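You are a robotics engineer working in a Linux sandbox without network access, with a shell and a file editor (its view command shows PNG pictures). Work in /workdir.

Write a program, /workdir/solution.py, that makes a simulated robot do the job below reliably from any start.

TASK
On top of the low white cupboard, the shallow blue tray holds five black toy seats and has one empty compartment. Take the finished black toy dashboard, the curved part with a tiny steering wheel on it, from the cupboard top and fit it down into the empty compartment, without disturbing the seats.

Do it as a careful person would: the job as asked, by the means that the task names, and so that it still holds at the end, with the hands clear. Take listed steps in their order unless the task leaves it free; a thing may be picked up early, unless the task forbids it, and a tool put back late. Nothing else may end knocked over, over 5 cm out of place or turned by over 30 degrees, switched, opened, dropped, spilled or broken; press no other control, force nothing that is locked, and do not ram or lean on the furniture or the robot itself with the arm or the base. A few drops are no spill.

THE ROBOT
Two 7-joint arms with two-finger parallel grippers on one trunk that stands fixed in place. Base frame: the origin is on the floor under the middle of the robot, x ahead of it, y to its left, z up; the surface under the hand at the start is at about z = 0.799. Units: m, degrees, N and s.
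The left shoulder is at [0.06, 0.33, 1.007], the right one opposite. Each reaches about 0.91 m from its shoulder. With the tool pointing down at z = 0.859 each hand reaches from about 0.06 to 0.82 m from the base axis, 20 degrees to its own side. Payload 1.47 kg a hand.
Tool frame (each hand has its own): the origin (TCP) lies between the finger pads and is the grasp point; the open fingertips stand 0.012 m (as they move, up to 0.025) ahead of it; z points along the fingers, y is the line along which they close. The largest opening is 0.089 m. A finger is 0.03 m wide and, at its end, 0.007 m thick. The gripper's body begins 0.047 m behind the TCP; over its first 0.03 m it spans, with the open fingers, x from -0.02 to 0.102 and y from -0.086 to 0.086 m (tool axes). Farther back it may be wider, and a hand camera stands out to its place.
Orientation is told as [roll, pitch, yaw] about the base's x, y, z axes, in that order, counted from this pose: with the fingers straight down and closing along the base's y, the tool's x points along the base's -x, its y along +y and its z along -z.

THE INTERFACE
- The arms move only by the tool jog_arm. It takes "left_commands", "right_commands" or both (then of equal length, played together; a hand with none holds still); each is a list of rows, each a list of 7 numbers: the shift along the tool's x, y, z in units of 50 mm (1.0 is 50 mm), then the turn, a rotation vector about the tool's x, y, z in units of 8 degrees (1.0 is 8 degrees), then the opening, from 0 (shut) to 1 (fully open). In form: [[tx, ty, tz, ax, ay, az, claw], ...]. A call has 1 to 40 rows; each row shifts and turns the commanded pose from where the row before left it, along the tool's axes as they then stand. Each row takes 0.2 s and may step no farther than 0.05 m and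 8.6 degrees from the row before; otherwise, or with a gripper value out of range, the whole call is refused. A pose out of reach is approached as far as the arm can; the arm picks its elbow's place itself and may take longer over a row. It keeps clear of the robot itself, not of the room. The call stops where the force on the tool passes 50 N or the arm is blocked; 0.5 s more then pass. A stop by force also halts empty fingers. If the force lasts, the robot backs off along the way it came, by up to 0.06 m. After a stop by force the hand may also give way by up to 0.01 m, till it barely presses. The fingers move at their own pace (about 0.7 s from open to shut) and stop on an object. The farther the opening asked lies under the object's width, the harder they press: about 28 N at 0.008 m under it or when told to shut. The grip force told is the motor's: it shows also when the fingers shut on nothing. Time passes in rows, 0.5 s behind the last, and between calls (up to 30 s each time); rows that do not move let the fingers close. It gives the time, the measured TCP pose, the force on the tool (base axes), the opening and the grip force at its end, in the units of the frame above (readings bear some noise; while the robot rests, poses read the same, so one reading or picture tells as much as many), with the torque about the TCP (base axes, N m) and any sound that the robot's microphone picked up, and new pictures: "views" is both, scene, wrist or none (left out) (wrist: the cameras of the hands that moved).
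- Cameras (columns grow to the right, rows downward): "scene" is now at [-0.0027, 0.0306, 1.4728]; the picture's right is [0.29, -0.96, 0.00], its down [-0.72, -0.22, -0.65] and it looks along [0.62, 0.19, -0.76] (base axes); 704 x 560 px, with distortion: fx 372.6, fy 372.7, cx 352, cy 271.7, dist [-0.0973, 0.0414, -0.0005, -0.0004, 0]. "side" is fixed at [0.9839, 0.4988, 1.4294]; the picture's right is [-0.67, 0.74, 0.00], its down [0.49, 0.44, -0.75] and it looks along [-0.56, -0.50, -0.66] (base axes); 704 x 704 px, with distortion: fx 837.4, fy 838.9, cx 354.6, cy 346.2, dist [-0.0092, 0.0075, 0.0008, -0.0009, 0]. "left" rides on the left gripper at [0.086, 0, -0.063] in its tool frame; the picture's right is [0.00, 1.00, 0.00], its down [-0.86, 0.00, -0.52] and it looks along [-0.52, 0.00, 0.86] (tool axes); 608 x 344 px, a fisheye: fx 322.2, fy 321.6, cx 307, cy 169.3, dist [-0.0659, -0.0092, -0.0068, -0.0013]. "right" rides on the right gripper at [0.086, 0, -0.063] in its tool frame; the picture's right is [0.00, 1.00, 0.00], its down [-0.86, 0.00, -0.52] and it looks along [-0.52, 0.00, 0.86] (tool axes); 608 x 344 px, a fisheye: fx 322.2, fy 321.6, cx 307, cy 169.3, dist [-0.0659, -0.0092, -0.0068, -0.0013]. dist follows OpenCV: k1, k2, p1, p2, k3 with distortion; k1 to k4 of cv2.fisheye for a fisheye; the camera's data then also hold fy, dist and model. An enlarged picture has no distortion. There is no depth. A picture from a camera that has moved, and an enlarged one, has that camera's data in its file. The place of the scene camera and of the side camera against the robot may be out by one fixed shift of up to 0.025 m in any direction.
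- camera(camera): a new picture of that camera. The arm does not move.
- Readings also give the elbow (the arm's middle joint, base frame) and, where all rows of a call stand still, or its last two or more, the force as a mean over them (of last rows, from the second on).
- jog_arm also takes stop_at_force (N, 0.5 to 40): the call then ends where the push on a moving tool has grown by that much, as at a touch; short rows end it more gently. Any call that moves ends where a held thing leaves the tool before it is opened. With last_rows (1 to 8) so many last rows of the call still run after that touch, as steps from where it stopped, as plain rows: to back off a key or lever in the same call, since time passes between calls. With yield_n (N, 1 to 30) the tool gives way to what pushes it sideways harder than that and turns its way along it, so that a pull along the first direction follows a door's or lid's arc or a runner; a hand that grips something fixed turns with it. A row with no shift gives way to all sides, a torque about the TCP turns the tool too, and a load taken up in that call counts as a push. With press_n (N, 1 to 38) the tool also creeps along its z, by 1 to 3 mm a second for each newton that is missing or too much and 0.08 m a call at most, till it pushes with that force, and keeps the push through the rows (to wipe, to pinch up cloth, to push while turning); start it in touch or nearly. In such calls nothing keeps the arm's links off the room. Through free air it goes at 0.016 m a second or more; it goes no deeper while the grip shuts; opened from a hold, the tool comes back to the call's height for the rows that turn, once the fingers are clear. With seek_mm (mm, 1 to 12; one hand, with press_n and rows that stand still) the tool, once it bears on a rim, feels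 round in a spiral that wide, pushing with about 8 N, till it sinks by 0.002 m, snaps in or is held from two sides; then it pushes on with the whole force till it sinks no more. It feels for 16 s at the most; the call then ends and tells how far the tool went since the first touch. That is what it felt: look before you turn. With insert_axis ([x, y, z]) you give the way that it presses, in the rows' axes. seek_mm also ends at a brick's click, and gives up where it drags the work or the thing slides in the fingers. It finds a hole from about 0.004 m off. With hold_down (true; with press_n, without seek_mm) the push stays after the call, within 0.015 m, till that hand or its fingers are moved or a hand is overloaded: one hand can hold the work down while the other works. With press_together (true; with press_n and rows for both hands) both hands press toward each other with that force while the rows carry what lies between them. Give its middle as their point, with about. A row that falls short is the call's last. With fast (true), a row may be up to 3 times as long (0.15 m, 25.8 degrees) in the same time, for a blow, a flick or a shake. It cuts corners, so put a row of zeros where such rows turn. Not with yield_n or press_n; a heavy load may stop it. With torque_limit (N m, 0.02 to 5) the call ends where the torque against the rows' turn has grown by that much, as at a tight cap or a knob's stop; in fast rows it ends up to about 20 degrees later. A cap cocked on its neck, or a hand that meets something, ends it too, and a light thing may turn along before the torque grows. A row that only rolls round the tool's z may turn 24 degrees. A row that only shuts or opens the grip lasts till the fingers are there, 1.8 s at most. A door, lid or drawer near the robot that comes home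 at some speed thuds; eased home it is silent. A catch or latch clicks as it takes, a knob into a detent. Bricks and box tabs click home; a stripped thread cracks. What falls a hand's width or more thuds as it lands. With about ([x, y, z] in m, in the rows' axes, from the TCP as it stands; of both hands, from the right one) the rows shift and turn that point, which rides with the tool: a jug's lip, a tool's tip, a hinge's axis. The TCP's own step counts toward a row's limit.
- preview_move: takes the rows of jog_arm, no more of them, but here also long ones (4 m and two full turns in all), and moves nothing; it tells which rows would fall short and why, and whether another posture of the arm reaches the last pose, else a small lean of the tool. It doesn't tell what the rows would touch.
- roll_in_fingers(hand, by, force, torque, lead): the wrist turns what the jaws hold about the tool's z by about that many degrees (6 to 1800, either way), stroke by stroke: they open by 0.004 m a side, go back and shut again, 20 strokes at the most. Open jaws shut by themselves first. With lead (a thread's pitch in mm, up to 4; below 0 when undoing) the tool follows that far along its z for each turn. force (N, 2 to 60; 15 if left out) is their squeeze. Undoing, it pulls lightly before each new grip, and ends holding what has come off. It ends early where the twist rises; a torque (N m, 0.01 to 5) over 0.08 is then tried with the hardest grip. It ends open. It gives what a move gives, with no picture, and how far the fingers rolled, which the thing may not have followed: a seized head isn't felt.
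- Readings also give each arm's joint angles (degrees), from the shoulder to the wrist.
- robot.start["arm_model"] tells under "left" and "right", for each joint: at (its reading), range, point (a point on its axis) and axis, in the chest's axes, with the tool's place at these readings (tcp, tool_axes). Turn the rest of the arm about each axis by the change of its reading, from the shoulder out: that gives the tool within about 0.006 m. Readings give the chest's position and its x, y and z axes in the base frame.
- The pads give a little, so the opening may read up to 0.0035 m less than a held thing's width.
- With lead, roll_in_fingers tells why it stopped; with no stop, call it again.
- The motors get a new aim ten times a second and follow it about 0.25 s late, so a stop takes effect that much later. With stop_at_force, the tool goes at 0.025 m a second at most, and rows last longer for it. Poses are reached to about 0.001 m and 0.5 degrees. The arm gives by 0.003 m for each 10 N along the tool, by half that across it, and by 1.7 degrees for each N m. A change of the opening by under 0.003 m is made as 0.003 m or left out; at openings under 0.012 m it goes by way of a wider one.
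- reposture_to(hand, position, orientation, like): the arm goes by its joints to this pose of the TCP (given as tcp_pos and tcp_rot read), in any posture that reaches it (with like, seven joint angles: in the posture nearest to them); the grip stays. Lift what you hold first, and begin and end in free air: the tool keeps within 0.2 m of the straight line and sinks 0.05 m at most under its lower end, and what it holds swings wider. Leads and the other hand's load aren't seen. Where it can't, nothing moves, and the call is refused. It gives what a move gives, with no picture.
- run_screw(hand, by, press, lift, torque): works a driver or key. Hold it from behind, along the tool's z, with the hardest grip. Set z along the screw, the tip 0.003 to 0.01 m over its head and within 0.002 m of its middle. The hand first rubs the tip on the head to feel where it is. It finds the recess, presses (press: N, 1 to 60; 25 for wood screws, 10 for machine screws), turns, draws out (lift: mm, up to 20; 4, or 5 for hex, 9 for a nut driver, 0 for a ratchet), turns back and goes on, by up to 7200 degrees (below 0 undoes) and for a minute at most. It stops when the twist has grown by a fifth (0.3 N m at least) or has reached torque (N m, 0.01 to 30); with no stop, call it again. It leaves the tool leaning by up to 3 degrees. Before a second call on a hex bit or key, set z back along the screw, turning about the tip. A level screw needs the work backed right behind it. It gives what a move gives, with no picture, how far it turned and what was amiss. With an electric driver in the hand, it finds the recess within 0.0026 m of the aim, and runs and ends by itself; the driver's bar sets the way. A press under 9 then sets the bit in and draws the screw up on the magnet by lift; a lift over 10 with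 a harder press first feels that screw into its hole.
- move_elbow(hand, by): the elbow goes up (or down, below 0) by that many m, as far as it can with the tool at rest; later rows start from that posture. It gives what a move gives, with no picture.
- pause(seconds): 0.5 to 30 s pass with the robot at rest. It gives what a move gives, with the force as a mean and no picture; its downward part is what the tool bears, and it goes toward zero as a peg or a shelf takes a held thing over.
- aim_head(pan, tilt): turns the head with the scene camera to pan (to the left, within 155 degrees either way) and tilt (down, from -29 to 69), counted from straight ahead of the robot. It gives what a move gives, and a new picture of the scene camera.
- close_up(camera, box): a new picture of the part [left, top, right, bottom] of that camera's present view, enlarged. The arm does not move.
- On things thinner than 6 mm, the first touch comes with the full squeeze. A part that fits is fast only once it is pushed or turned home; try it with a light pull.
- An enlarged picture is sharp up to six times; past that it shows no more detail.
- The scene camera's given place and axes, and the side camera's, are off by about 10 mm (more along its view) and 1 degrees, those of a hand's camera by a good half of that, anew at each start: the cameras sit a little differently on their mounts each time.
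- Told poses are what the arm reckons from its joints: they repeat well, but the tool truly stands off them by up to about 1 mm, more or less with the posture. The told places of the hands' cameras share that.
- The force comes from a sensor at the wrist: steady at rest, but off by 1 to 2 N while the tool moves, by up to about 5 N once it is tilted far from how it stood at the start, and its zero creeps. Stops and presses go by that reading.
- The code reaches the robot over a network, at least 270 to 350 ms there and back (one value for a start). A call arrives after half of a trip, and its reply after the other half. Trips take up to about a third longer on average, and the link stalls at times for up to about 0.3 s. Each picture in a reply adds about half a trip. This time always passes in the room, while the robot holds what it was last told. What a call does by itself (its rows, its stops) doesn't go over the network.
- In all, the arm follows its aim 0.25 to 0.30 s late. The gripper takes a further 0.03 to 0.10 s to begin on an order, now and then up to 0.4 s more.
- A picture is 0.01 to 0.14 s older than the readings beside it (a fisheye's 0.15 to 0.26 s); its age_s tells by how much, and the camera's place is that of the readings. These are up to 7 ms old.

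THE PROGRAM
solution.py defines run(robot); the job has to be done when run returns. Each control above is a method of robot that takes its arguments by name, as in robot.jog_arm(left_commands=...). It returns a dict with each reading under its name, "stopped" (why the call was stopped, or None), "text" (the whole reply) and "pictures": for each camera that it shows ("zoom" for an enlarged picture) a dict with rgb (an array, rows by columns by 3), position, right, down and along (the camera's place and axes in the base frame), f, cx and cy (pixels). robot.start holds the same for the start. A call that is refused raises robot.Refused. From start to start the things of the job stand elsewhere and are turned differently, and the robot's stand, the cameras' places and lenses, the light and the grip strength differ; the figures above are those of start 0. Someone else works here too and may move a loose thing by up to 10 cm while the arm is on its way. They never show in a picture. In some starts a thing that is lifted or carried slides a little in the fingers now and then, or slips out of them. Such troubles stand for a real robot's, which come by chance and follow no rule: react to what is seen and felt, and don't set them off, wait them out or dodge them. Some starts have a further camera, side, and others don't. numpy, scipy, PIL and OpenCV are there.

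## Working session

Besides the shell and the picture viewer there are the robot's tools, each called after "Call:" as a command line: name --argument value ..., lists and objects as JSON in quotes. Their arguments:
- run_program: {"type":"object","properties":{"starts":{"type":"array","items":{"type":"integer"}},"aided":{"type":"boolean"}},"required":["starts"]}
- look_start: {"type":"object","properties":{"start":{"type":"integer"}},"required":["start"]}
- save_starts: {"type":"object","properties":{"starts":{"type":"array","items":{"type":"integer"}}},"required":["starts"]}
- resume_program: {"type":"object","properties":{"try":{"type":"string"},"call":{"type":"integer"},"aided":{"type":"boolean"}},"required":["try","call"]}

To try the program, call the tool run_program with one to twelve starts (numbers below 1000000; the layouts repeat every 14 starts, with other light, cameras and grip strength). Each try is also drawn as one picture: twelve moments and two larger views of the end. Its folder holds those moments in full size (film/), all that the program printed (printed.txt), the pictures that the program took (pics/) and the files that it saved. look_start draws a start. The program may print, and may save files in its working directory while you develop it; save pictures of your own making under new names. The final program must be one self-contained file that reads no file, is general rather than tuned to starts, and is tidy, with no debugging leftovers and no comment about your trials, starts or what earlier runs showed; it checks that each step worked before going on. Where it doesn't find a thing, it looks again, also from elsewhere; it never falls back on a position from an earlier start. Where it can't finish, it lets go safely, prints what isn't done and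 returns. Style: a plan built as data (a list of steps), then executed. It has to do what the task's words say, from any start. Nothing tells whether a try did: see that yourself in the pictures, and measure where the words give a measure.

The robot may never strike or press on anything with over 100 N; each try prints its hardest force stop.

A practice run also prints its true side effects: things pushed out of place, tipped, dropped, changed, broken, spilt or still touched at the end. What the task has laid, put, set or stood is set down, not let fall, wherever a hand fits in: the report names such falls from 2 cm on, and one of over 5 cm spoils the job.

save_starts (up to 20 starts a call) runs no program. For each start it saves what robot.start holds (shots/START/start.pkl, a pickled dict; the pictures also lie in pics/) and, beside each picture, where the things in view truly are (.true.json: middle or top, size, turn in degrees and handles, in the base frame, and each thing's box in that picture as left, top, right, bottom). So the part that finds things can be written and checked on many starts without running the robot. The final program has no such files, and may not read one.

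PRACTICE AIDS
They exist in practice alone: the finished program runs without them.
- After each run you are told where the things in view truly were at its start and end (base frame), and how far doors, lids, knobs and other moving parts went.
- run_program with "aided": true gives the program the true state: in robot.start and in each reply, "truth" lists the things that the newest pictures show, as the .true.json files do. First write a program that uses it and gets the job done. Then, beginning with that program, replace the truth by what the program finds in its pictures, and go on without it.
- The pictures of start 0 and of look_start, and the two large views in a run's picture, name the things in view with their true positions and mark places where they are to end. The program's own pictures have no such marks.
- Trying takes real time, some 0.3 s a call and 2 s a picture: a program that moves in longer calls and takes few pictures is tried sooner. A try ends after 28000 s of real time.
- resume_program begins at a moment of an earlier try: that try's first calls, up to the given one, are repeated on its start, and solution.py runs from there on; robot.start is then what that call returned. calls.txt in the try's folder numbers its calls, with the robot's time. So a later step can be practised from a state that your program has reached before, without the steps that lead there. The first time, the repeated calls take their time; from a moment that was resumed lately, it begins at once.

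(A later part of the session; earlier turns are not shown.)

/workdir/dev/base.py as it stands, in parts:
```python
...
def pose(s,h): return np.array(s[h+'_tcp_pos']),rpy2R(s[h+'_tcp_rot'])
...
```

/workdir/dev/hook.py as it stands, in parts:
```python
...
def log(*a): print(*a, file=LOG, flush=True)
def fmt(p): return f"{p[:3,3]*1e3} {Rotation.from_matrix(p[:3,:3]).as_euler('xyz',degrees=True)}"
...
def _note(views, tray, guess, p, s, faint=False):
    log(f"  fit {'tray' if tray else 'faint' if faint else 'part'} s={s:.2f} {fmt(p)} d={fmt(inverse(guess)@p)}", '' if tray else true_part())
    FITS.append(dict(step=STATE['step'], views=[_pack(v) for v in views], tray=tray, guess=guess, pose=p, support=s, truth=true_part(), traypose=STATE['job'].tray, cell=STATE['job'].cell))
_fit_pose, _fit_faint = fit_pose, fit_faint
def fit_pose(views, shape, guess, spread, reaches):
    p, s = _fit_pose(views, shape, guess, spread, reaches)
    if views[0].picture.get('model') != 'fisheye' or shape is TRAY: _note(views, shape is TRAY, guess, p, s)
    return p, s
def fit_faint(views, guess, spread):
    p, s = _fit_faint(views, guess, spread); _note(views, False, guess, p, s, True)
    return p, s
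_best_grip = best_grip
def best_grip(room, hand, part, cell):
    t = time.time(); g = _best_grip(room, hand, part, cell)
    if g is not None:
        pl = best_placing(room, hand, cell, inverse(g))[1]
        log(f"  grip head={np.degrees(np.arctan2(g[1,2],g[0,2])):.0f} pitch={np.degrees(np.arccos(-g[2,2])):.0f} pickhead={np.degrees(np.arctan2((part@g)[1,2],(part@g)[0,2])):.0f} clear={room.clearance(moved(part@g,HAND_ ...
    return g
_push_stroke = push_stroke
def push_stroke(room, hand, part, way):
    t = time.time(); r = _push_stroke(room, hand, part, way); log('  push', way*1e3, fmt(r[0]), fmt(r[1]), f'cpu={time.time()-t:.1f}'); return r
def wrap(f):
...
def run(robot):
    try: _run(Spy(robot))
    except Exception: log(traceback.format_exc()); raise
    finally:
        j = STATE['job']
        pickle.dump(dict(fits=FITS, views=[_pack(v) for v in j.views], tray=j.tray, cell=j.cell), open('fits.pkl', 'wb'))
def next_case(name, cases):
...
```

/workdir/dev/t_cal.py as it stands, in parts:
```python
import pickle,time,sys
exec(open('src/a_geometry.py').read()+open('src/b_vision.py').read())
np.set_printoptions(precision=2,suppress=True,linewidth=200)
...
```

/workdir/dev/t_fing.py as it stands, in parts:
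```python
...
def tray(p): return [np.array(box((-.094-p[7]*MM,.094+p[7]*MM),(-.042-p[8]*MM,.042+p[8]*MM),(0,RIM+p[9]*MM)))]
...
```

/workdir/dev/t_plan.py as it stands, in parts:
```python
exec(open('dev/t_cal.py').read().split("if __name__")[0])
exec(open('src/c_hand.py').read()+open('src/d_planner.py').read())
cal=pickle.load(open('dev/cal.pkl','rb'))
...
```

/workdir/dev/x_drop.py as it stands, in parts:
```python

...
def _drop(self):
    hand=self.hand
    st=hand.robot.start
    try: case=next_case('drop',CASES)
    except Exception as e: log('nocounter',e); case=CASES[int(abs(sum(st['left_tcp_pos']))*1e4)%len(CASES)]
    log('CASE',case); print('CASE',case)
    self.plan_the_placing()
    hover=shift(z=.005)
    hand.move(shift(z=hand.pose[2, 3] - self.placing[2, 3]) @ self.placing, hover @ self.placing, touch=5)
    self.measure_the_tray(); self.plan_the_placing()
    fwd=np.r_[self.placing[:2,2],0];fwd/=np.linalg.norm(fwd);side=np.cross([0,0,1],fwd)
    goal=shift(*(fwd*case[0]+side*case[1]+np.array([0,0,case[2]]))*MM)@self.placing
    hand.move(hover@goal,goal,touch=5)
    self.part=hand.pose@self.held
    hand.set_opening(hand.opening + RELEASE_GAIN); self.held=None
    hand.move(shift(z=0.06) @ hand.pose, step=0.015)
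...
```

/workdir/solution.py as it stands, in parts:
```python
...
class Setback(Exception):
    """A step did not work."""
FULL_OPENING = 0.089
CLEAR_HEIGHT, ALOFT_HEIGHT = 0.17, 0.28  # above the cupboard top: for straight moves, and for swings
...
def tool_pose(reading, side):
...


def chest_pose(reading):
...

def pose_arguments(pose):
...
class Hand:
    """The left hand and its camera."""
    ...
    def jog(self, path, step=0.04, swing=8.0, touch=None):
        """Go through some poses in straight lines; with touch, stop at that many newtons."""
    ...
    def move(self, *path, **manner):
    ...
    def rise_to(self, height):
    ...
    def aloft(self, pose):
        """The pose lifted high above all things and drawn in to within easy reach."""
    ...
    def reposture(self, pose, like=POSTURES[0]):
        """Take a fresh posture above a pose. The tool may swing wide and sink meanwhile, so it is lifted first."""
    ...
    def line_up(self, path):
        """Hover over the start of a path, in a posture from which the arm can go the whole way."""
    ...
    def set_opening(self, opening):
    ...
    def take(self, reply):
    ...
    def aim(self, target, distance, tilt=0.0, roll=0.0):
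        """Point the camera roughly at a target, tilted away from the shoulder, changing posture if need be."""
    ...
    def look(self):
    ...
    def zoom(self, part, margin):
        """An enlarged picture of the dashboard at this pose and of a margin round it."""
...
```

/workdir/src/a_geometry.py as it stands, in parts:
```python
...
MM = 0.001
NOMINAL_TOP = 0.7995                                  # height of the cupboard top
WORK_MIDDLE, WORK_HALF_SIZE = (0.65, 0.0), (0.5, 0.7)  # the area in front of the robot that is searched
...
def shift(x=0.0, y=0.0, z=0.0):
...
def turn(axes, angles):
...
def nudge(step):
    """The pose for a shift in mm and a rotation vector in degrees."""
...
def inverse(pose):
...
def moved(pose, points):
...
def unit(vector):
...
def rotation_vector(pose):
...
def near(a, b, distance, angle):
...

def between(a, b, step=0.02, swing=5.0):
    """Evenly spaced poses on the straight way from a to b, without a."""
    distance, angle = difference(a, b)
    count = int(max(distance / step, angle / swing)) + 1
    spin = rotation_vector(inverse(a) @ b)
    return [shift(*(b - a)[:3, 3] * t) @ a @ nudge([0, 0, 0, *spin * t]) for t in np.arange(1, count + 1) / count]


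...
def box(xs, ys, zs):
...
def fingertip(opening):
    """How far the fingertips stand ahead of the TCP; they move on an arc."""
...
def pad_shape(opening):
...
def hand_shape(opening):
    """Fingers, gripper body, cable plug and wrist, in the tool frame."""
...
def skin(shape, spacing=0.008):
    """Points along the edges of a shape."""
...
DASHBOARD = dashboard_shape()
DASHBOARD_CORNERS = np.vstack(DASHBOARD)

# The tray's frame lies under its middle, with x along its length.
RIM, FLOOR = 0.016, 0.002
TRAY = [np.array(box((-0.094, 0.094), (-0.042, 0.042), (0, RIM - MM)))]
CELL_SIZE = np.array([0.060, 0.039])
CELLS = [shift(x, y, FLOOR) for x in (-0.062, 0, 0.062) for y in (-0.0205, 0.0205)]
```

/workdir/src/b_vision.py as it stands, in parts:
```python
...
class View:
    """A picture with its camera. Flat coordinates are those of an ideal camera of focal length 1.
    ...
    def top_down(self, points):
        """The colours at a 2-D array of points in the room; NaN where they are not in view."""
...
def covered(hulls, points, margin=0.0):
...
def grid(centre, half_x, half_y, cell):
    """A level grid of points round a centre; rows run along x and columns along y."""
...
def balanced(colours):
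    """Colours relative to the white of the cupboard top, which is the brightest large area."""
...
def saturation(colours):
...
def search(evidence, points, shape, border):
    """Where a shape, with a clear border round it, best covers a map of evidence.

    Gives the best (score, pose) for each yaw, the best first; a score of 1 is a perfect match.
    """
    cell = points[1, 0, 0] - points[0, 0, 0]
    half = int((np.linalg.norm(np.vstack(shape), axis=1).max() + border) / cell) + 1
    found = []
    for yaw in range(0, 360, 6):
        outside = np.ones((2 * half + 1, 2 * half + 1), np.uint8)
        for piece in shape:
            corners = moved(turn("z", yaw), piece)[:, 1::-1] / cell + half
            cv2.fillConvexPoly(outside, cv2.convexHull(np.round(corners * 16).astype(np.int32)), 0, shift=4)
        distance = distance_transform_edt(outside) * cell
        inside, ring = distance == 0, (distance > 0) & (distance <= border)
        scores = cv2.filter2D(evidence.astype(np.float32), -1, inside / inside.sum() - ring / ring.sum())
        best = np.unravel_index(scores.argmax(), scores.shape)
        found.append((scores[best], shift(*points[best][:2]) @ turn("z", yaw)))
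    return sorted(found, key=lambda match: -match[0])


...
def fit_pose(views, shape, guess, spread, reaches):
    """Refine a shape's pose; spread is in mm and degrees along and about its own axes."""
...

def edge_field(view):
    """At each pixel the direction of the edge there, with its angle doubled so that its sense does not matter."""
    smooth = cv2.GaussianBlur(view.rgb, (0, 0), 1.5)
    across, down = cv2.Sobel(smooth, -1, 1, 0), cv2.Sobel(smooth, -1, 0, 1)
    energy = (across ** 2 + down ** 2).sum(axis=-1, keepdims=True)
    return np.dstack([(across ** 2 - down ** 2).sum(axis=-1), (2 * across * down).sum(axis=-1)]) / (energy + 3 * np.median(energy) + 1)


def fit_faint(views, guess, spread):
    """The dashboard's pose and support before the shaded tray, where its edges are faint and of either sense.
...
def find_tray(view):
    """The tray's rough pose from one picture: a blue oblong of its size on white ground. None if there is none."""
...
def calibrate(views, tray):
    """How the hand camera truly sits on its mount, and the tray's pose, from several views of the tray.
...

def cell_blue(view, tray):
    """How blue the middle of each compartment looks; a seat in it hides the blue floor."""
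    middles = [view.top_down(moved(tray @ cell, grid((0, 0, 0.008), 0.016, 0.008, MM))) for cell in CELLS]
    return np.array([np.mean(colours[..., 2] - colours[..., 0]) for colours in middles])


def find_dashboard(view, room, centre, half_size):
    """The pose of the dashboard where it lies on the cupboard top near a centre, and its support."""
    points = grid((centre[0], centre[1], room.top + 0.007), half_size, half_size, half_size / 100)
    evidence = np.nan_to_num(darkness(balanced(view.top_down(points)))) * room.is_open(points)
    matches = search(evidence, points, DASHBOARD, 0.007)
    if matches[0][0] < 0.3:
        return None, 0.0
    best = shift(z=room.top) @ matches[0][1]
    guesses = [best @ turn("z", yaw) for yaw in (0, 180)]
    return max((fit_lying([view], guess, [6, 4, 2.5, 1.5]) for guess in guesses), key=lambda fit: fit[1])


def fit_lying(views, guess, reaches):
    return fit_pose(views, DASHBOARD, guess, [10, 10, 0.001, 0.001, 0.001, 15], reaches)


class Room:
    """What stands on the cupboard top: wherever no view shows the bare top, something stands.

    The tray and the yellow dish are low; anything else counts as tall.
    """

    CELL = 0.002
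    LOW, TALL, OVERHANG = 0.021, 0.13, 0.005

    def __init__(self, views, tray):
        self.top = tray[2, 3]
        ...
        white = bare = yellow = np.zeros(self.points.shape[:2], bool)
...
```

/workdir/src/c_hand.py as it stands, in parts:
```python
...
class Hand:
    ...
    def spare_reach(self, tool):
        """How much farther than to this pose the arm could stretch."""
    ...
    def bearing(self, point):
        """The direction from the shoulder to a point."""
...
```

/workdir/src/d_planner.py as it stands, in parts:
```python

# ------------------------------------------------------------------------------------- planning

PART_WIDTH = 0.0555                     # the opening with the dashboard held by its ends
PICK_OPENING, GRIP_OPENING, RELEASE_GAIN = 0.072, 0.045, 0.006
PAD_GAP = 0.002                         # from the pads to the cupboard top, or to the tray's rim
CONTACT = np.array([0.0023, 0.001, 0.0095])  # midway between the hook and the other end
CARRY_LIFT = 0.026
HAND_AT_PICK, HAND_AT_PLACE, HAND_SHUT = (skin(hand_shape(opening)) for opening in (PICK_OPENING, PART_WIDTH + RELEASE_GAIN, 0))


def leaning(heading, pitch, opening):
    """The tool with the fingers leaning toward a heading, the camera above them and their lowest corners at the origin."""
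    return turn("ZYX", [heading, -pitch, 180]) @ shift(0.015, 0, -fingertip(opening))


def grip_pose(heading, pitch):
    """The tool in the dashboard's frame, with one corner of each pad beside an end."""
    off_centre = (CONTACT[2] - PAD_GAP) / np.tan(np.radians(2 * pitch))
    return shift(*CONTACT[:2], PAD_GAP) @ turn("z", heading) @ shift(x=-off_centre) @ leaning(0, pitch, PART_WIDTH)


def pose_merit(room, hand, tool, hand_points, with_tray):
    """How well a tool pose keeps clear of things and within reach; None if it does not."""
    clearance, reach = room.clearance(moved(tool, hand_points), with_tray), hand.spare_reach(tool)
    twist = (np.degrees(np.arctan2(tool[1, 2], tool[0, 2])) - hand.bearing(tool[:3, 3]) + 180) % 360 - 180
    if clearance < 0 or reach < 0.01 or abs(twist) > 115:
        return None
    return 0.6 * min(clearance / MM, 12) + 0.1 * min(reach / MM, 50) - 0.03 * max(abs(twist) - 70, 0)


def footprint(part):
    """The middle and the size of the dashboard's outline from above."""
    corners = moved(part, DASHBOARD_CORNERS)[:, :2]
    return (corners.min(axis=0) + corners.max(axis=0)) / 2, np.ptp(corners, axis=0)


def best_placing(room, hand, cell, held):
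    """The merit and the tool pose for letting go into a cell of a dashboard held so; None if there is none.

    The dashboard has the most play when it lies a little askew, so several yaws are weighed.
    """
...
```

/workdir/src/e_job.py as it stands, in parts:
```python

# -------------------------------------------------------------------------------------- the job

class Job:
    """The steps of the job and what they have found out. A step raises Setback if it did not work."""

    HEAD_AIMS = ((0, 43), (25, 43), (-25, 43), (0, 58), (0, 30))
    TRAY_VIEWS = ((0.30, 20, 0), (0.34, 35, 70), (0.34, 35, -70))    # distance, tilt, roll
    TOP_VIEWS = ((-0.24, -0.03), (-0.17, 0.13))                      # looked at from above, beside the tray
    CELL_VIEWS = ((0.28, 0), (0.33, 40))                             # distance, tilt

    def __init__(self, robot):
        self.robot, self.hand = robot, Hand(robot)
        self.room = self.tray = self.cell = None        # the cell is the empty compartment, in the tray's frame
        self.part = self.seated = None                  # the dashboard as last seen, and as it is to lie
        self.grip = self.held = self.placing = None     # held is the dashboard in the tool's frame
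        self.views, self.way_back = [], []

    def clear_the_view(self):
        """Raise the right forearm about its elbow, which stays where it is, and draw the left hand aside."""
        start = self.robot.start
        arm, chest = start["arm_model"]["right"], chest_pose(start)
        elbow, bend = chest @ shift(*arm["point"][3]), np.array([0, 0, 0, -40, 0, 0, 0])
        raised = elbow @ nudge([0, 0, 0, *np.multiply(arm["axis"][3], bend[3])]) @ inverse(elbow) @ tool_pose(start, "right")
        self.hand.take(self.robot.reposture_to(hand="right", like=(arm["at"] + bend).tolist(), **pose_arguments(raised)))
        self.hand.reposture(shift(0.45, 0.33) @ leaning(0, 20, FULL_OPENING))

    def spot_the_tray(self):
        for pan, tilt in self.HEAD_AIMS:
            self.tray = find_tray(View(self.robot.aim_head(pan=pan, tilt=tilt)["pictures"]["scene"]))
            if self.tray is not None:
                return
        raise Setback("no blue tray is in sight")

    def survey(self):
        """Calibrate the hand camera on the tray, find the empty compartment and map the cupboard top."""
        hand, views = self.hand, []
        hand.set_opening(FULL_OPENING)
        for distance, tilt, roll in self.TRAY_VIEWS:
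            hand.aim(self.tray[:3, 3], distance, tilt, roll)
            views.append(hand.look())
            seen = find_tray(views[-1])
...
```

```bash
cd /workdir && mkdir -p keep/v3 && cp src/* keep/v3/ && python3 - <<'E'
def edit(p,*pairs):
    s=open(p).read()
    for a,b in pairs:
        assert s.count(a)==1,(p,a,s.count(a))
        s=s.replace(a,b)
    open(p,'w').write(s)
def between_(p,a,b,new):
    s=open(p).read(); i=s.index(a); j=s.index(b,i) if b else len(s)
    open(p,'w').write(s[:i]+new+s[j:])

# ---- geometry
edit('src/a_geometry.py',
('''DASHBOARD_CORNERS = np.vstack(DASHBOARD)
''','''DASHBOARD_CORNERS = np.vstack(DASHBOARD)

# A way for the dashboard to lie: its pose on a level surface; the point midway between the spots
# where the pads then hold its ends; its width there; the yaws against it at which they may close.
Lie = collections.namedtuple("Lie", "pose contact width skews")
UPRIGHT = Lie(np.eye(4), (0.0023, 0.001, 0.0095), 0.0555, (0, -7, -13))
UPTURNED = Lie(shift(z=0.0118) @ turn("xy", [208, 3]), (-0.0003, 0.005, 0.0105), 0.0512, (0,))
'''),
('''TRAY = [np.array(box((-0.094, 0.094), (-0.042, 0.042), (0, RIM - MM)))]
CELL_SIZE = np.array([0.060, 0.039])
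CELLS = [shift(x, y, FLOOR) for x in (-0.062, 0, 0.062) for y in (-0.0205, 0.0205)]
''','''TRAY_HALF_SIZE, CELL_HALF_SIZE = np.array([0.094, 0.042]), np.array([0.030, 0.0195])
TRAY = [np.array(box(*np.outer(TRAY_HALF_SIZE, (-1, 1)), (0, RIM - MM)))]
CELLS = [shift(x, y, FLOOR) for x in (-0.062, 0, 0.062) for y in (-0.0205, 0.0205)]


def lie_of(part):
    return UPRIGHT if part[2, 2] > 0 else UPTURNED


def footprint(part):
    """The middle and the half size of the dashboard's outline from above."""
    corners = moved(part, DASHBOARD_CORNERS)[:, :2]
    return (corners.min(axis=0) + corners.max(axis=0)) / 2, np.ptp(corners, axis=0) / 2


def outside(pose, half_size, points):
    """How far points lie outside a level oblong, seen from above; negative within it."""
    return (np.abs(moved(inverse(pose), points)[..., :2]) - half_size).max(axis=-1)
'''))

# ---- vision
p='src/b_vision.py'
edit(p,('''        outside = np.ones((2 * half + 1, 2 * half + 1), np.uint8)''','''        blank = np.ones((2 * half + 1, 2 * half + 1), np.uint8)'''),
('cv2.fillConvexPoly(outside,','cv2.fillConvexPoly(blank,'),('distance_transform_edt(outside)','distance_transform_edt(blank)'))
between_(p,'def cell_blue(','def find_dashboard(','''def blueness(views, points):
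    colours = np.nan_to_num([view.top_down(points) for view in views])
    return colours[..., 2] - colours[..., 0]


def find_empty_cell(view, tray):
    """The compartment whose middle looks clearly the bluest, as no seat hides its floor; or None."""
    blue = [blueness([view], moved(tray @ cell, grid((0, 0, 0.008), 0.016, 0.008, MM))).mean() for cell in CELLS]
    return CELLS[np.argmax(blue)] if max(blue) > 1.3 * sorted(blue)[-2] else None


def find_on_tray(views, cell, guesses):
    """The dashboard's pose in or by a compartment, or None. It must show its outline, and hide the tray's blue."""
    tray_blue = np.percentile(blueness(views, moved(cell, grid((0, 0, RIM - FLOOR), *CELL_HALF_SIZE + 0.003, MM))), 85)
    core = 0.7 * skin(DASHBOARD[:1], 0.004) + 0.3 * DASHBOARD[0].mean(axis=0)
    fits = [fit_faint(views, guess, [4, 5, 3, 12, 8, 8]) for guess in guesses]
    scores = [support - 0.3 * blueness(views, moved(part, core[None])).mean() / max(tray_blue, 1) for part, support in fits]
    return fits[np.argmax(scores)][0] if max(scores) > 0.3 else None


''')
edit(p,('guesses = [best @ turn("z", yaw) for yaw in (0, 180)]','guesses = [best @ turn("z", yaw) @ lie.pose for yaw in (0, 180) for lie in (UPRIGHT, UPTURNED)]'))
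between_(p,'def fit_lying(','class Room','''def fit_lying(views, guess, reaches):
    """Refine the pose of the dashboard where it lies on a level surface."""
    lie = lie_of(guess).pose
    level, support = fit_pose(views, [moved(lie, piece) for piece in DASHBOARD], guess @ inverse(lie),
                              [10, 10, 0.001, 0.001, 0.001, 15], reaches)
    return level @ lie, support


''')
between_(p,'    CELL = 0.002\n',None,'''    STEP = 0.002
    LOW, TALL, OVERHANG = 0.021, 0.13, 0.005

    def __init__(self, views, tray, cell, part=None):
        """The dashboard, if its pose is given, is left out."""
        self.top, self.tray, self.cell = tray[2, 3], tray, cell
        self.points = grid((*WORK_MIDDLE, self.top), *WORK_HALF_SIZE, self.STEP)
        white = bare = yellow = np.zeros(self.points.shape[:2], bool)
        for view in views:
            colours = cv2.GaussianBlur(balanced(view.top_down(self.points)), (3, 3), 0.6)
            light, tint = colours.min(axis=-1), saturation(colours)
            white = white | (light > 0.75) & (tint < 0.08)
            bare = bare | (light > 0.6) & (tint < 0.2)
            yellow = yellow | (colours[..., 2] < 0.6 * colours[..., 0]) & (colours[..., 1] > 0.25)
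        _, labels, stats, _ = cv2.connectedComponentsWithStats(binary_opening(white, iterations=6).astype(np.uint8))
        largest = labels == 1 + stats[1:, cv2.CC_STAT_AREA].argmax()
        corners = cv2.boxPoints(cv2.minAreaRect(cv2.findNonZero(largest.astype(np.uint8))))
        surface = cv2.fillConvexPoly(np.zeros(largest.shape, np.uint8), corners.astype(np.int32), 1) > 0
        taken = binary_opening(binary_erosion(surface, iterations=8) & ~bare, iterations=2)
        dish = binary_dilation(binary_opening(yellow & taken, iterations=4), iterations=8)
        taken &= self.off_tray(self.points) > 0.012
        if part is not None:
            taken &= ~covered([ConvexHull(moved(part, DASHBOARD_CORNERS)[:, :2])], self.points[..., :2], 0.012)
        self.to_edge, self.to_low = self.distances(~surface), self.distances(taken)
        self.to_tall = self.distances(binary_opening(taken & ~dish, np.ones((6, 6)))) - self.OVERHANG

    def distances(self, mask):
        if not mask.any():
            return np.ones(mask.shape)
        return (distance_transform_edt(~mask) - distance_transform_edt(mask) + mask - 0.5) * self.STEP

    def at(self, layer, points):
        index = (points[..., :2] - self.points[0, 0, :2]) / self.STEP
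        return map_coordinates(layer, np.moveaxis(index, -1, 0), order=1, mode="nearest")

    def off_tray(self, points):
        return outside(self.tray, TRAY_HALF_SIZE, points)

    def is_open(self, points):
        return (self.at(self.to_edge, points) > 0) & (self.off_tray(points) > 0)

    def bare_around(self, points):
        """How far the bare top extends round the spots under some points."""
        return np.min([self.at(self.to_edge, points), self.at(self.to_low, points), self.off_tray(points)])

    def tray_clearance(self, points):
        """The least distance from some points to the tray, in which only the empty compartment is hollow."""
        in_cell = -outside(self.tray @ self.cell, CELL_HALF_SIZE, points)
        return np.max([self.off_tray(points), in_cell, points[..., 2] - self.tray[2, 3] - RIM], axis=0).min()

    def clearance(self, points):
        """The least distance from some points to the other things that stand about."""
        layers = (self.to_low, self.LOW), (self.to_tall, self.TALL)
        return min(np.maximum(self.at(layer, points), points[..., 2] - self.top - height).min() for layer, height in layers)
''')

# ---- planner
open('src/d_planner.py','w').write('''
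# ------------------------------------------------------------------------------------- planning

PICK_OPENING, RELEASE_GAIN = 0.072, 0.006
BITE = 0.006        # how far the pads reach down past the spots where they hold the dashboard
RIM_GAP = 0.001     # from the pads to the tray's rim as they let go
CARRY_LIFT = 0.026
HAND_AT_PICK, HAND_AT_PLACE = skin(hand_shape(PICK_OPENING)), skin(hand_shape(UPRIGHT.width + RELEASE_GAIN))
HAND_SHUT = np.vstack([skin(hand_shape(0)), skin(pad_shape(0), MM)])


def leaning(heading, pitch, opening):
    """The tool with the fingers leaning toward a heading, the camera above them and their lowest corners at the origin."""
    return turn("ZYX", [heading, -pitch, 180]) @ shift(0.015, 0, -fingertip(opening))


def grip_pose(lie, heading, pitch):
    """The tool in the dashboard's frame, with one corner of each pad beside an end."""
    corner = shift(-BITE / np.tan(np.radians(2 * pitch)), 0, -BITE)
    return inverse(lie.pose) @ shift(*lie.contact) @ turn("z", heading) @ corner @ leaning(0, pitch, lie.width)


def pose_merit(hand, tool, clearance):
    """How well a tool pose keeps clear of things and within reach; minus infinity if it does not."""
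    reach = hand.spare_reach(tool)
    twist = (np.degrees(np.arctan2(tool[1, 2], tool[0, 2])) - hand.bearing(tool[:3, 3]) + 180) % 360 - 180
    if clearance < 0 or reach < 0.01 or abs(twist) > 115:
        return -np.inf
    return 0.6 * min(clearance / MM, 12) + 0.1 * min(reach / MM, 50) - 0.03 * max(abs(twist) - 70, 0)


def best_of(options):
    """Of some (merit, choice) pairs the best; the choice is None if none will do."""
    return max([(-np.inf, None), *options], key=lambda option: option[0])


def best_placing(room, hand, lie, held):
    """The merit and the tool pose for letting go into the empty compartment of a dashboard held so.

    The dashboard has the most play when it lies a little askew, so several yaws are weighed.
    """
    options, pads = [], np.vstack(pad_shape(lie.width))
    for flip, yaw in itertools.product((0, 180), range(-22, 23, 2)):
        part = turn("z", flip + yaw) @ lie.pose
        middle, half_size = footprint(part)
        play = (CELL_HALF_SIZE - half_size).min()
        tool = room.tray @ room.cell @ shift(*-middle) @ part @ inverse(held)
        fall = room.tray[2, 3] + RIM + RIM_GAP - moved(tool, pads)[:, 2].min()
        tool = shift(z=fall) @ tool
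        if play > MM and fall < 0.017:
            options.append((pose_merit(hand, tool, room.clearance(moved(tool, HAND_AT_PLACE))) + 4 * play / MM, tool))
    return best_of(options)


def best_grip(room, hand, part):
    """The grip that best suits both the dashboard's place and the compartment, or None."""
    options, lie = [], lie_of(part)
    for side, skew, pitch in itertools.product((90, -90), lie.skews, (35, 42, 49, 55)):
        grip = grip_pose(lie, side + skew, pitch)
        points = moved(part @ grip, HAND_AT_PICK)
        merit = pose_merit(hand, part @ grip, min(room.clearance(points), room.tray_clearance(points) - MM))
        merit += best_placing(room, hand, lie, inverse(grip))[0]
        options.append((merit - 0.2 * abs(skew) - 0.03 * abs(pitch - 42), grip))
    return best_of(options)[1]


def staging_pose(room, placing, held):
    """A pose short of the compartment, at carrying height, with the held dashboard over the bare top."""
    tool = shift(z=room.top + CARRY_LIFT - moved(placing @ held, DASHBOARD_CORNERS)[:, 2].min()) @ placing
    poses = [shift(*-unit(tool[:2, 2]) * distance) @ tool for distance in np.arange(0.04, 0.15, 0.005)]
    return max(poses, key=lambda pose: min(room.bare_around(moved(pose @ held, DASHBOARD_CORNERS)), 0.02))


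def carry_route(room, start, goal, held):
    """Poses from start to goal that keep the hand clear and the dashboard over the bare top."""
    def margin(poses):
        return min(min(room.clearance(moved(pose, HAND_AT_PLACE)) - 0.004,
                       room.bare_around(moved(pose @ held, DASHBOARD_CORNERS))) for pose in poses)

    spin = rotation_vector(inverse(start) @ goal)
    middle = shift(*(goal - start)[:3, 3] / 2) @ start
    detours = sorted(itertools.product(np.arange(-2, 3) * 0.05, repeat=2), key=np.linalg.norm)
    wanted, routes = min(0.004, margin([start, goal]) - MM), []
    for detour, share in itertools.product(detours, (0.5, 0, 1)):
        via = shift(*detour) @ middle @ nudge([0, 0, 0, *spin * share])
        routes.append((margin(between(start, via) + between(via, goal)), [via, goal]))
        if routes[-1][0] >= wanted:
            break
    return best_of(routes)[1]


def ways_clear(room, part):
    """Level shifts of the dashboard, those that leave it the most room first."""
    ways = [turn("z", yaw)[:2, 0] * 0.03 for yaw in range(0, 360, 30)]
    return sorted(ways, key=lambda way: -room.bare_around(moved(shift(*way) @ part, DASHBOARD_CORNERS)))[:5]


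def push_stroke(room, hand, part, way):
    """The first and the last tool pose for pushing the dashboard some way with the shut fingers, or None.

    The fingers skim the rim, or go lower where there is room, to get a better hold on the dashboard.
    """
    points, along = moved(part, skin(DASHBOARD, 2 * MM)), unit([*way, 0])
    pads, advances, options = [ConvexHull(np.vstack(pad_shape(0)))], np.arange(-0.06, 0.02, MM), []
    heights, offsets = (0.006, 0.011, RIM + 1.5 * MM), (0, -0.012, 0.012, -0.022, 0.022)
    for height, offset, heading in itertools.product(heights, offsets, range(-45, 46, 15)):
        spot = footprint(part)[0] + (-along[1] * offset, along[0] * offset)
        tool = shift(*spot, room.top + height) @ leaning(hand.bearing(spot) + heading, 50, 0)
        touched = covered(pads, moved(inverse(tool), points - advances[:, None, None] * along))
        meet = touched.any(axis=1).argmax()
        hold = points[touched[:meet + 4].any(axis=0), 2].max(initial=0) - room.top - height
        stroke = [shift(*along * (advances[meet] + distance)) @ tool for distance in (-0.004, np.linalg.norm(way))]
        swept = np.vstack([moved(pose, HAND_SHUT) for pose in stroke])
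        if hold > 0 and room.tray_clearance(swept) > MM / 2:
            merit = min(pose_merit(hand, pose, room.clearance(swept)) for pose in stroke)
            options.append((merit + 2 * min(hold / MM, 4) - 0.15 * abs(offset) / MM - 0.02 * abs(heading), stroke))
    return best_of(options)[1]
''')
E
grep -n "cell" src/b_vision.py | head -30
```

```text
65:def grid(centre, half_x, half_y, cell):
67:    x, y = np.meshgrid(np.arange(-half_x, half_x, cell), np.arange(-half_y, half_y, cell), indexing="ij")
93:    cell = points[1, 0, 0] - points[0, 0, 0]
94:    half = int((np.linalg.norm(np.vstack(shape), axis=1).max() + border) / cell) + 1
99:            corners = moved(turn("z", yaw), piece)[:, 1::-1] / cell + half
101:        distance = distance_transform_edt(blank) * cell
211:    cell, found = 0.003, []
212:    points = grid((*WORK_MIDDLE, NOMINAL_TOP + RIM / 2), *WORK_HALF_SIZE, cell)
218:        width, length = sorted(np.diff(corners[:3, ::-1], axis=0) * cell, key=np.linalg.norm)
257:def find_empty_cell(view, tray):
259:    blue = [blueness([view], moved(tray @ cell, grid((0, 0, 0.008), 0.016, 0.008, MM))).mean() for cell in CELLS]
263:def find_on_tray(views, cell, guesses):
265:    tray_blue = np.percentile(blueness(views, moved(cell, grid((0, 0, RIM - FLOOR), *CELL_HALF_SIZE + 0.003, MM))), 85)
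301:    def __init__(self, views, tray, cell, part=None):
303:        self.top, self.tray, self.cell = tray[2, 3], tray, cell
345:        in_cell = -outside(self.tray @ self.cell, CELL_HALF_SIZE, points)
346:        return np.max([self.off_tray(points), in_cell, points[..., 2] - self.tray[2, 3] - RIM], axis=0).min()
```

```bash
cd /workdir && python3 - <<'E'
import re
def edit(p,*pairs):
    s=open(p).read()
    for a,b in pairs:
        assert s.count(a)==1,(p,a,s.count(a))
        s=s.replace(a,b)
    open(p,'w').write(s)
p='src/b_vision.py'; s=open(p).read()
i=s.index('def blueness')
s=re.sub(r'\bcell\b','spacing',s[:i])+s[i:]
open(p,'w').write(s)
edit('src/a_geometry.py',('''def outside(''','''def lowest(part):
    return moved(part, DASHBOARD_CORNERS)[:, 2].min()


def outside('''))
edit('src/d_planner.py',('moved(placing @ held, DASHBOARD_CORNERS)[:, 2].min()','lowest(placing @ held)'))
open('src/e_job.py','w').write('''

# -------------------------------------------------------------------------------------- the job

class Job:
    """The steps of the job and what they have found out. A step raises Setback if it did not work."""

    HEAD_AIMS = ((0, 43), (25, 43), (-25, 43), (0, 58), (0, 30))                            # pan, tilt
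    TRAY_VIEWS = ((0.30, 20, 0), (0.34, 35, 70), (0.34, 35, -70))                           # distance, tilt, roll
    TOP_VIEWS = ((-0.24, -0.03), (-0.17, 0.13), (-0.18, -0.18), (-0.1, 0.26), (0.0, 0.14))  # spots, from the tray
    CELL_VIEWS = ((0.28, 0), (0.33, 40))                                                    # distance, tilt

    def __init__(self, robot):
        self.robot, self.hand = robot, Hand(robot)
        self.tray = self.room = None
        self.part = self.seated = None     # the dashboard as last seen; as it is to lie, in the tray's frame
        self.lie = self.held = None        # how it lay when taken; its pose in the tool's frame while held
        self.grip = self.placing = None    # the tool in the dashboard's frame; the tool as it lets go
        self.views, self.way_back, self.surveys = [], [], 0

    def clear_the_view(self):
        """Raise the right forearm about its elbow, which stays where it is, and draw the left hand aside."""
        start = self.robot.start
        arm, bend = start["arm_model"]["right"], np.array([0, 0, 0, -40, 0, 0, 0])
        elbow, swing = chest_pose(start) @ shift(*arm["point"][3]), np.multiply(arm["axis"][3], bend[3])
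        raised = elbow @ nudge([0, 0, 0, *swing]) @ inverse(elbow) @ tool_pose(start, "right")
        self.hand.take(self.robot.reposture_to(hand="right", like=(arm["at"] + bend).tolist(), **pose_arguments(raised)))
        self.hand.reposture(shift(0.45, 0.33) @ leaning(0, 20, FULL_OPENING))

    def spot_the_tray(self):
        for pan, tilt in self.HEAD_AIMS:
            self.tray = find_tray(View(self.robot.aim_head(pan=pan, tilt=tilt)["pictures"]["scene"]))
            if self.tray is not None:
                return
        raise Setback("no blue tray is in sight")

    def survey(self):
        """Calibrate the hand camera on the tray, find the empty compartment and map the cupboard top.

        Each further survey looks at one more spot.
        """
        hand, views = self.hand, []
        self.surveys += 1
        hand.set_opening(FULL_OPENING)
        for distance, tilt, roll in self.TRAY_VIEWS:
            hand.aim(self.tray[:3, 3], distance, tilt, roll)
            views.append(hand.look())
            seen = find_tray(views[-1])
            self.tray = self.tray if seen is None else seen
        for spot in self.TOP_VIEWS[:1 + self.surveys]:
            hand.aim(self.tray[:3, 3] + (*spot, 0), 0.36)
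            views.append(hand.look())
        hand.mount, self.tray, support = calibrate(views, self.tray)
        if support < 0.6:
            raise Setback("the tray's outline does not fit the pictures")
        cell = find_empty_cell(views[0], self.tray)
        if cell is None:
            raise Setback("no compartment stands out as empty")
        self.room, self.views, self.part = Room(views, self.tray, cell), views, None

    def locate_the_dashboard(self):
        """Find it in the survey's pictures unless its place is roughly known, then measure it from above."""
        hand = self.hand
        if self.part is None:
            self.part, support = best_fit(find_dashboard(view, self.room, WORK_MIDDLE, 0.4) for view in self.views)
            if support < 0.35:
                raise Setback("the dashboard is not in sight")
        for _ in range(3):
            expected = self.part[:3, 3]
            hand.aim(expected, 0.28)
            view = hand.look()
            self.part, support = find_dashboard(view, self.room, expected, 0.17)
            if support < 0.35:
                break
            if np.linalg.norm(self.part[:2, 3] - expected[:2]) < 0.04:
                self.part, support = find_dashboard(hand.zoom(self.part, 0.03), self.room, self.part[:3, 3], 0.06)
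                if support < 0.7:
                    break
                self.room = Room(self.views + [view], self.tray, self.room.cell, self.part)
                return
        raise Setback("the dashboard is not where it was seen")

    def reach_for_it(self):
        """Choose a grip that suits the whole way to the compartment, and hover over it."""
        hand, room = self.hand, self.room
        self.lie, self.grip = lie_of(self.part), best_grip(room, hand, self.part)
        if self.grip is None:
            self.push_it(ways_clear(room, self.part))
            raise Setback("it lay too close to other things, and has been pushed clear")
        pick, held = self.part @ self.grip, inverse(self.grip)
        lifted, placing = shift(z=CARRY_LIFT) @ pick, best_placing(room, hand, self.lie, held)[1]
        hand.set_opening(PICK_OPENING)
        hand.line_up([pick, lifted, *carry_route(room, lifted, staging_pose(room, placing, held), held), placing])

    def take_it(self):
        """Come down in stages, measuring the dashboard anew at each, then close on its ends and lift it.

        The fingers close only a little past its width, so that they cannot fling it should it slip.
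        """
        hand = self.hand
        for height in (0.06, 0.02, 0.0):
            hand.move(shift(z=height) @ self.part @ self.grip, touch=5 if height < 0.05 else None)
            part, support = fit_lying([hand.zoom(self.part, 0.015)], self.part, [5, 3, 2, 1.5])
            if support < 0.6 or not near(part, self.part, 0.008 if height else 0.003, 6):
                raise Setback("the dashboard has been moved")
            self.part = part
        self.held, self.way_back = inverse(hand.pose) @ self.part, []
        for pinch in (0.004, 0.0072):
            hand.set_opening(self.lie.width - pinch)
            if hand.squeeze > 10:
                break
        self.check_the_grip()
        hand.move(shift(z=CARRY_LIFT) @ hand.pose, step=0.01)
        self.measure_in_hand()

    def carry_it(self):
        """Carry it low over the bare top to a spot short of the tray, and see how it sits in the fingers."""
        self.plan_the_placing()
        start = self.hand.pose
        route = carry_route(self.room, start, staging_pose(self.room, self.placing, self.held), self.held)
        self.hand.move(*route, step=0.02, swing=6)
        self.way_back = [*route[::-1], start]
        self.measure_in_hand()

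    def measure_the_tray(self):
        tray, support = fit_pose([self.hand.look()], TRAY, self.tray, [10, 10, 0.3, 0.001, 0.001, 3], [10, 5, 2, 2])
        if support < 0.5 or not near(tray, self.tray, 0.015, 6):
            raise Setback("the tray is not where it was seen")
        self.tray = self.room.tray = tray

    def fit_it_in(self):
        """Lower it into the mouth of the compartment, and let go once it is seen to be in line with it."""
        hand, hover = self.hand, shift(z=0.006)
        self.plan_the_placing()
        hand.move(at_height_of(hand.pose, self.placing), hover @ self.placing, touch=5)
        self.measure_the_tray()
        for _ in range(6):
            steady = self.watch_in_hand()
            self.plan_the_placing()
            if steady and near(hand.pose, self.placing, 0.001, 1):
                hand.set_opening(hand.opening + RELEASE_GAIN)
                self.part, self.held = hand.pose @ self.held, None
                hand.move(shift(z=0.04) @ hand.pose, step=0.015)
                return
            above = hover @ self.placing
            detour = [] if near(hand.pose, self.placing, 0.002, 2) else [at_height_of(above, hand.pose), above]
            hand.move(*detour, self.placing, touch=5)
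        raise Setback("the dashboard does not come into line with the compartment")

    def see_it_seated(self):
        """Check that it lies on the compartment's floor. If it hangs on the rim, ease it in, or else off the tray."""
        room = self.room
        for _ in range(6):
            self.inspect_the_cell()
            cell, lie = self.tray @ room.cell, lie_of(self.part).pose
            corners, way_in = moved(self.part, DASHBOARD_CORNERS), cell[:2, 3] - footprint(self.part)[0]
            if (corners - moved(cell @ lie, DASHBOARD_CORNERS))[:, 2].max() < 0.004:
                if np.linalg.norm(way_in) < 0.008:
                    return
                raise Setback("the dashboard lies beside the tray")
            if room.off_tray(corners[corners[:, 2].argmin()]) > 0:
                self.push_it(ways_clear(room, self.part))
            else:
                downhill = unit((self.part @ inverse(lie))[:2, 2])
                self.push_it([way_in + 0.003 * downhill])
        raise Setback("the dashboard stays caught on the rim")

    def withdraw(self):
        self.hand.rise_to(NOMINAL_TOP + CLEAR_HEIGHT)
        self.hand.jog([self.hand.aloft(self.hand.pose)])

    def check_the_grip(self):
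        if abs(self.hand.opening - self.lie.width) > 0.003 or self.hand.squeeze < 5:
            raise Setback("the dashboard is not held by its ends")

    def measure_in_hand(self):
        """Measure how it sits in the fingers, against the white cupboard top."""
        hand = self.hand
        self.check_the_grip()
        view = hand.zoom(hand.pose @ self.held, 0.008)
        part, support = fit_pose([view], DASHBOARD, hand.pose @ self.held, [4, 4, 1, 6, 3, 8], [5, 3, 2, 1.2, 1.2])
        if support < 0.6:
            raise Setback("the dashboard has shifted in the fingers")
        self.held = inverse(hand.pose) @ part

    def watch_in_hand(self):
        """Over the tray, tell whether it still sits in the fingers as last measured; if not, note how it sits now."""
        hand = self.hand
        self.check_the_grip()
        view = hand.zoom(hand.pose @ self.held, 0.008)
        part, support = fit_faint([view], hand.pose @ self.held, [2, 2, 0.5, 2, 2, 4])
        if support < 0.35:
            raise Setback("the dashboard has shifted in the fingers")
        steady = near(part, hand.pose @ self.held, 0.001, 4)
        if not steady:
            self.held = inverse(hand.pose) @ part
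        return steady

    def plan_the_placing(self):
        placing = best_placing(self.room, self.hand, self.lie, self.held)[1]
        if placing is None:
            raise Setback("the dashboard cannot go in as it is held")
        self.placing = placing
        in_tray = inverse(self.tray) @ placing @ self.held
        self.seated = shift(z=FLOOR - lowest(in_tray)) @ in_tray

    def inspect_the_cell(self):
        """Find the dashboard in the compartment, or tipped on the rim that it crossed on its way there."""
        hand, views, guesses = self.hand, [], [self.part]
        hand.rise_to(NOMINAL_TOP + CLEAR_HEIGHT)
        hand.set_opening(FULL_OPENING)
        for distance, tilt in self.CELL_VIEWS:
            hand.aim((self.tray @ self.seated)[:3, 3], distance, tilt)
            views.append(hand.zoom(self.tray @ self.seated, 0.03))
        self.measure_the_tray()
        tips = (0, 0), (30, 0), (60, 0), (-20, 0), (0, 15), (0, -15)
        for short, tip in itertools.product((0, 0.013, 0.026, 0.039), tips):
            guess = shift(*-unit(self.placing[:2, 2]) * short) @ self.tray @ self.seated @ turn("xy", tip)
            guesses.append(shift(z=self.room.top + FLOOR - lowest(guess)) @ guess)
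        part = find_on_tray(views, self.tray @ self.room.cell, guesses)
        if part is None:
            raise Setback("the dashboard is not on the tray")
        self.part = part

    def push_it(self, ways):
        """Push the dashboard lightly, by the first of some shifts for which the fingers find room."""
        hand = self.hand
        stroke = next(filter(None, (push_stroke(self.room, hand, self.part, way) for way in ways)), None)
        if stroke is None:
            raise Setback("the fingers cannot get at the dashboard")
        hand.set_opening(0)
        hand.line_up(stroke)
        hand.move(shift(z=0.025) @ stroke[0])
        with contextlib.suppress(Setback):
            hand.move(*stroke, touch=3)
        hand.move(between(hand.pose, stroke[0], step=0.005)[0], shift(z=0.04) @ stroke[0])

    def let_go_safely(self):
        """Set down what is still held where it was picked up, open the fingers and lift the hand clear."""
        hand = self.hand
        if self.held is not None:
            with contextlib.suppress(Setback, self.robot.Refused):
                if hand.squeeze > 5 and self.way_back:
                    hand.rise_to(self.way_back[0][2, 3])
                    hand.jog(self.way_back, step=0.02, swing=6)
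                if hand.squeeze > 5:
                    gap = lowest(hand.pose @ self.held) - self.room.top - MM
                    hand.jog([shift(z=-max(gap, 0)) @ hand.pose], touch=5)
            self.part, self.held = hand.pose @ self.held, None
            with contextlib.suppress(Setback, self.robot.Refused):
                hand.set_opening(self.lie.width + RELEASE_GAIN)
        with contextlib.suppress(Setback, self.robot.Refused):
            hand.rise_to(NOMINAL_TOP + CLEAR_HEIGHT)


Step = collections.namedtuple("Step", "name action fallback")  # the fallback names the step to go on from after a setback

PLAN = [
    Step("clear the view", Job.clear_the_view, fallback="clear the view"),
    Step("spot the tray", Job.spot_the_tray, fallback="clear the view"),
    Step("survey the cupboard top", Job.survey, fallback="clear the view"),
    Step("locate the dashboard", Job.locate_the_dashboard, fallback="survey the cupboard top"),
    Step("reach for it", Job.reach_for_it, fallback="survey the cupboard top"),
    Step("take it", Job.take_it, fallback="locate the dashboard"),
    Step("carry it to the tray", Job.carry_it, fallback="locate the dashboard"),
    Step("measure the tray", Job.measure_the_tray, fallback="survey the cupboard top"),
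    Step("fit it into the compartment", Job.fit_it_in, fallback="see it seated"),
    Step("see it seated", Job.see_it_seated, fallback="locate the dashboard"),
    Step("withdraw the hand", Job.withdraw, fallback="withdraw the hand"),
]
MAX_SETBACKS = 10


def run(robot):
    job, names = Job(robot), [step.name for step in PLAN]
    index = setbacks = 0
    while index < len(PLAN):
        step = PLAN[index]
        try:
            step.action(job)
            index += 1
        except (Setback, robot.Refused) as trouble:
            print(f"Could not {step.name}: {trouble}")
            job.let_go_safely()
            setbacks += 1
            if setbacks > MAX_SETBACKS:
                print("Not done:", ", ".join(names[index:]))
                return
            index = names.index(step.fallback)
    print("Done: the dashboard lies in the compartment.")
''')
edit('src/a_geometry.py',('''def between(''','''def at_height_of(other, pose):
    return shift(z=other[2, 3] - pose[2, 3]) @ pose


def between('''))
edit('src/b_vision.py',('''    return max((fit_lying([view], guess, [6, 4, 2.5, 1.5]) for guess in guesses), key=lambda fit: fit[1])''','''    return best_fit(fit_lying([view], guess, [6, 4, 2.5, 1.5]) for guess in guesses)'''),
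('''def edge_field(''','''def best_fit(fits):
    return max(fits, key=lambda fit: fit[1])


def edge_field('''))
# hook
edit('dev/hook.py',
("cell=STATE['job'].cell))","cell=STATE['job'].room and STATE['job'].room.cell))"),
("cell=j.cell)","cell=j.room and j.room.cell)"),
("def best_grip(room, hand, part, cell):\n    t = time.time(); g = _best_grip(room, hand, part, cell)","def best_grip(room, hand, part):\n    t = time.time(); g = _best_grip(room, hand, part)"),
("best_placing(room, hand, cell, inverse(g))","best_placing(room, hand, lie_of(part), inverse(g))"),
("HAND_AT_PLACE),False)","HAND_AT_PLACE))"),
("log('  push', way*1e3, fmt(r[0]), fmt(r[1]),","log('  push', way*1e3, r and fmt(r[0]), r and fmt(r[1]), r and (moved(r[0],HAND_SHUT)[:,2].min()-room.top)*1e3,"),
("def fit_faint(views, guess, spread):\n    p, s = _fit_faint(views, guess, spread); _note(views, False, guess, p, s, True)\n    return p, s",
"""def fit_faint(views, guess, spread):
    p, s = _fit_faint(views, guess, spread); j = STATE['job']
    if len(views) == 1: _note(views, False, guess, p, s, True); log('    off placing', fmt(inverse(j.placing) @ j.hand.pose), 'in cell', footprint(inverse(j.tray @ j.room.cell) @ p)[0]*1e3, 'depth %.1f' % ((j.tray[2,3]+RIM-lowest(p))*1e3))
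    else: STATE.setdefault('all', []).append((p, s, guess))
    return p, s
_find_on_tray = find_on_tray
def find_on_tray(views, cell, guesses):
    STATE['all'] = []; t = time.time(); p = _find_on_tray(views, cell, guesses); A = STATE['all']
    k = [i for i, a in enumerate(A) if a[0] is p]; k = k[0] if k else int(np.argmax([a[1] for a in A]))
    _note(views, False, A[k][2], A[k][0], A[k][1], True); FITS[-1]['guesses'] = guesses
    log('    found' if p is not None else '    NONE', k, 'cpu %.1f' % (time.time()-t), 'in cell', fmt(inverse(cell) @ A[k][0]))
    return p"""),
("    if views[0].picture.get('model') != 'fisheye' or shape is TRAY: _note","    if views[0].picture.get('model') != 'fisheye' or shape is TRAY: _note"))
edit('dev/x_drop.py',("hover=shift(z=.005)","hover=shift(z=.006)"),("np.array([0,0,case[2]])","np.array([0,0,case[2]+3])"))
E
dev/build.sh dev/hook.py; python3 -m pyflakes solution.py 2>&1 | head
```

```text
1152 solution.py
python3.13: No module named pyflakes
```

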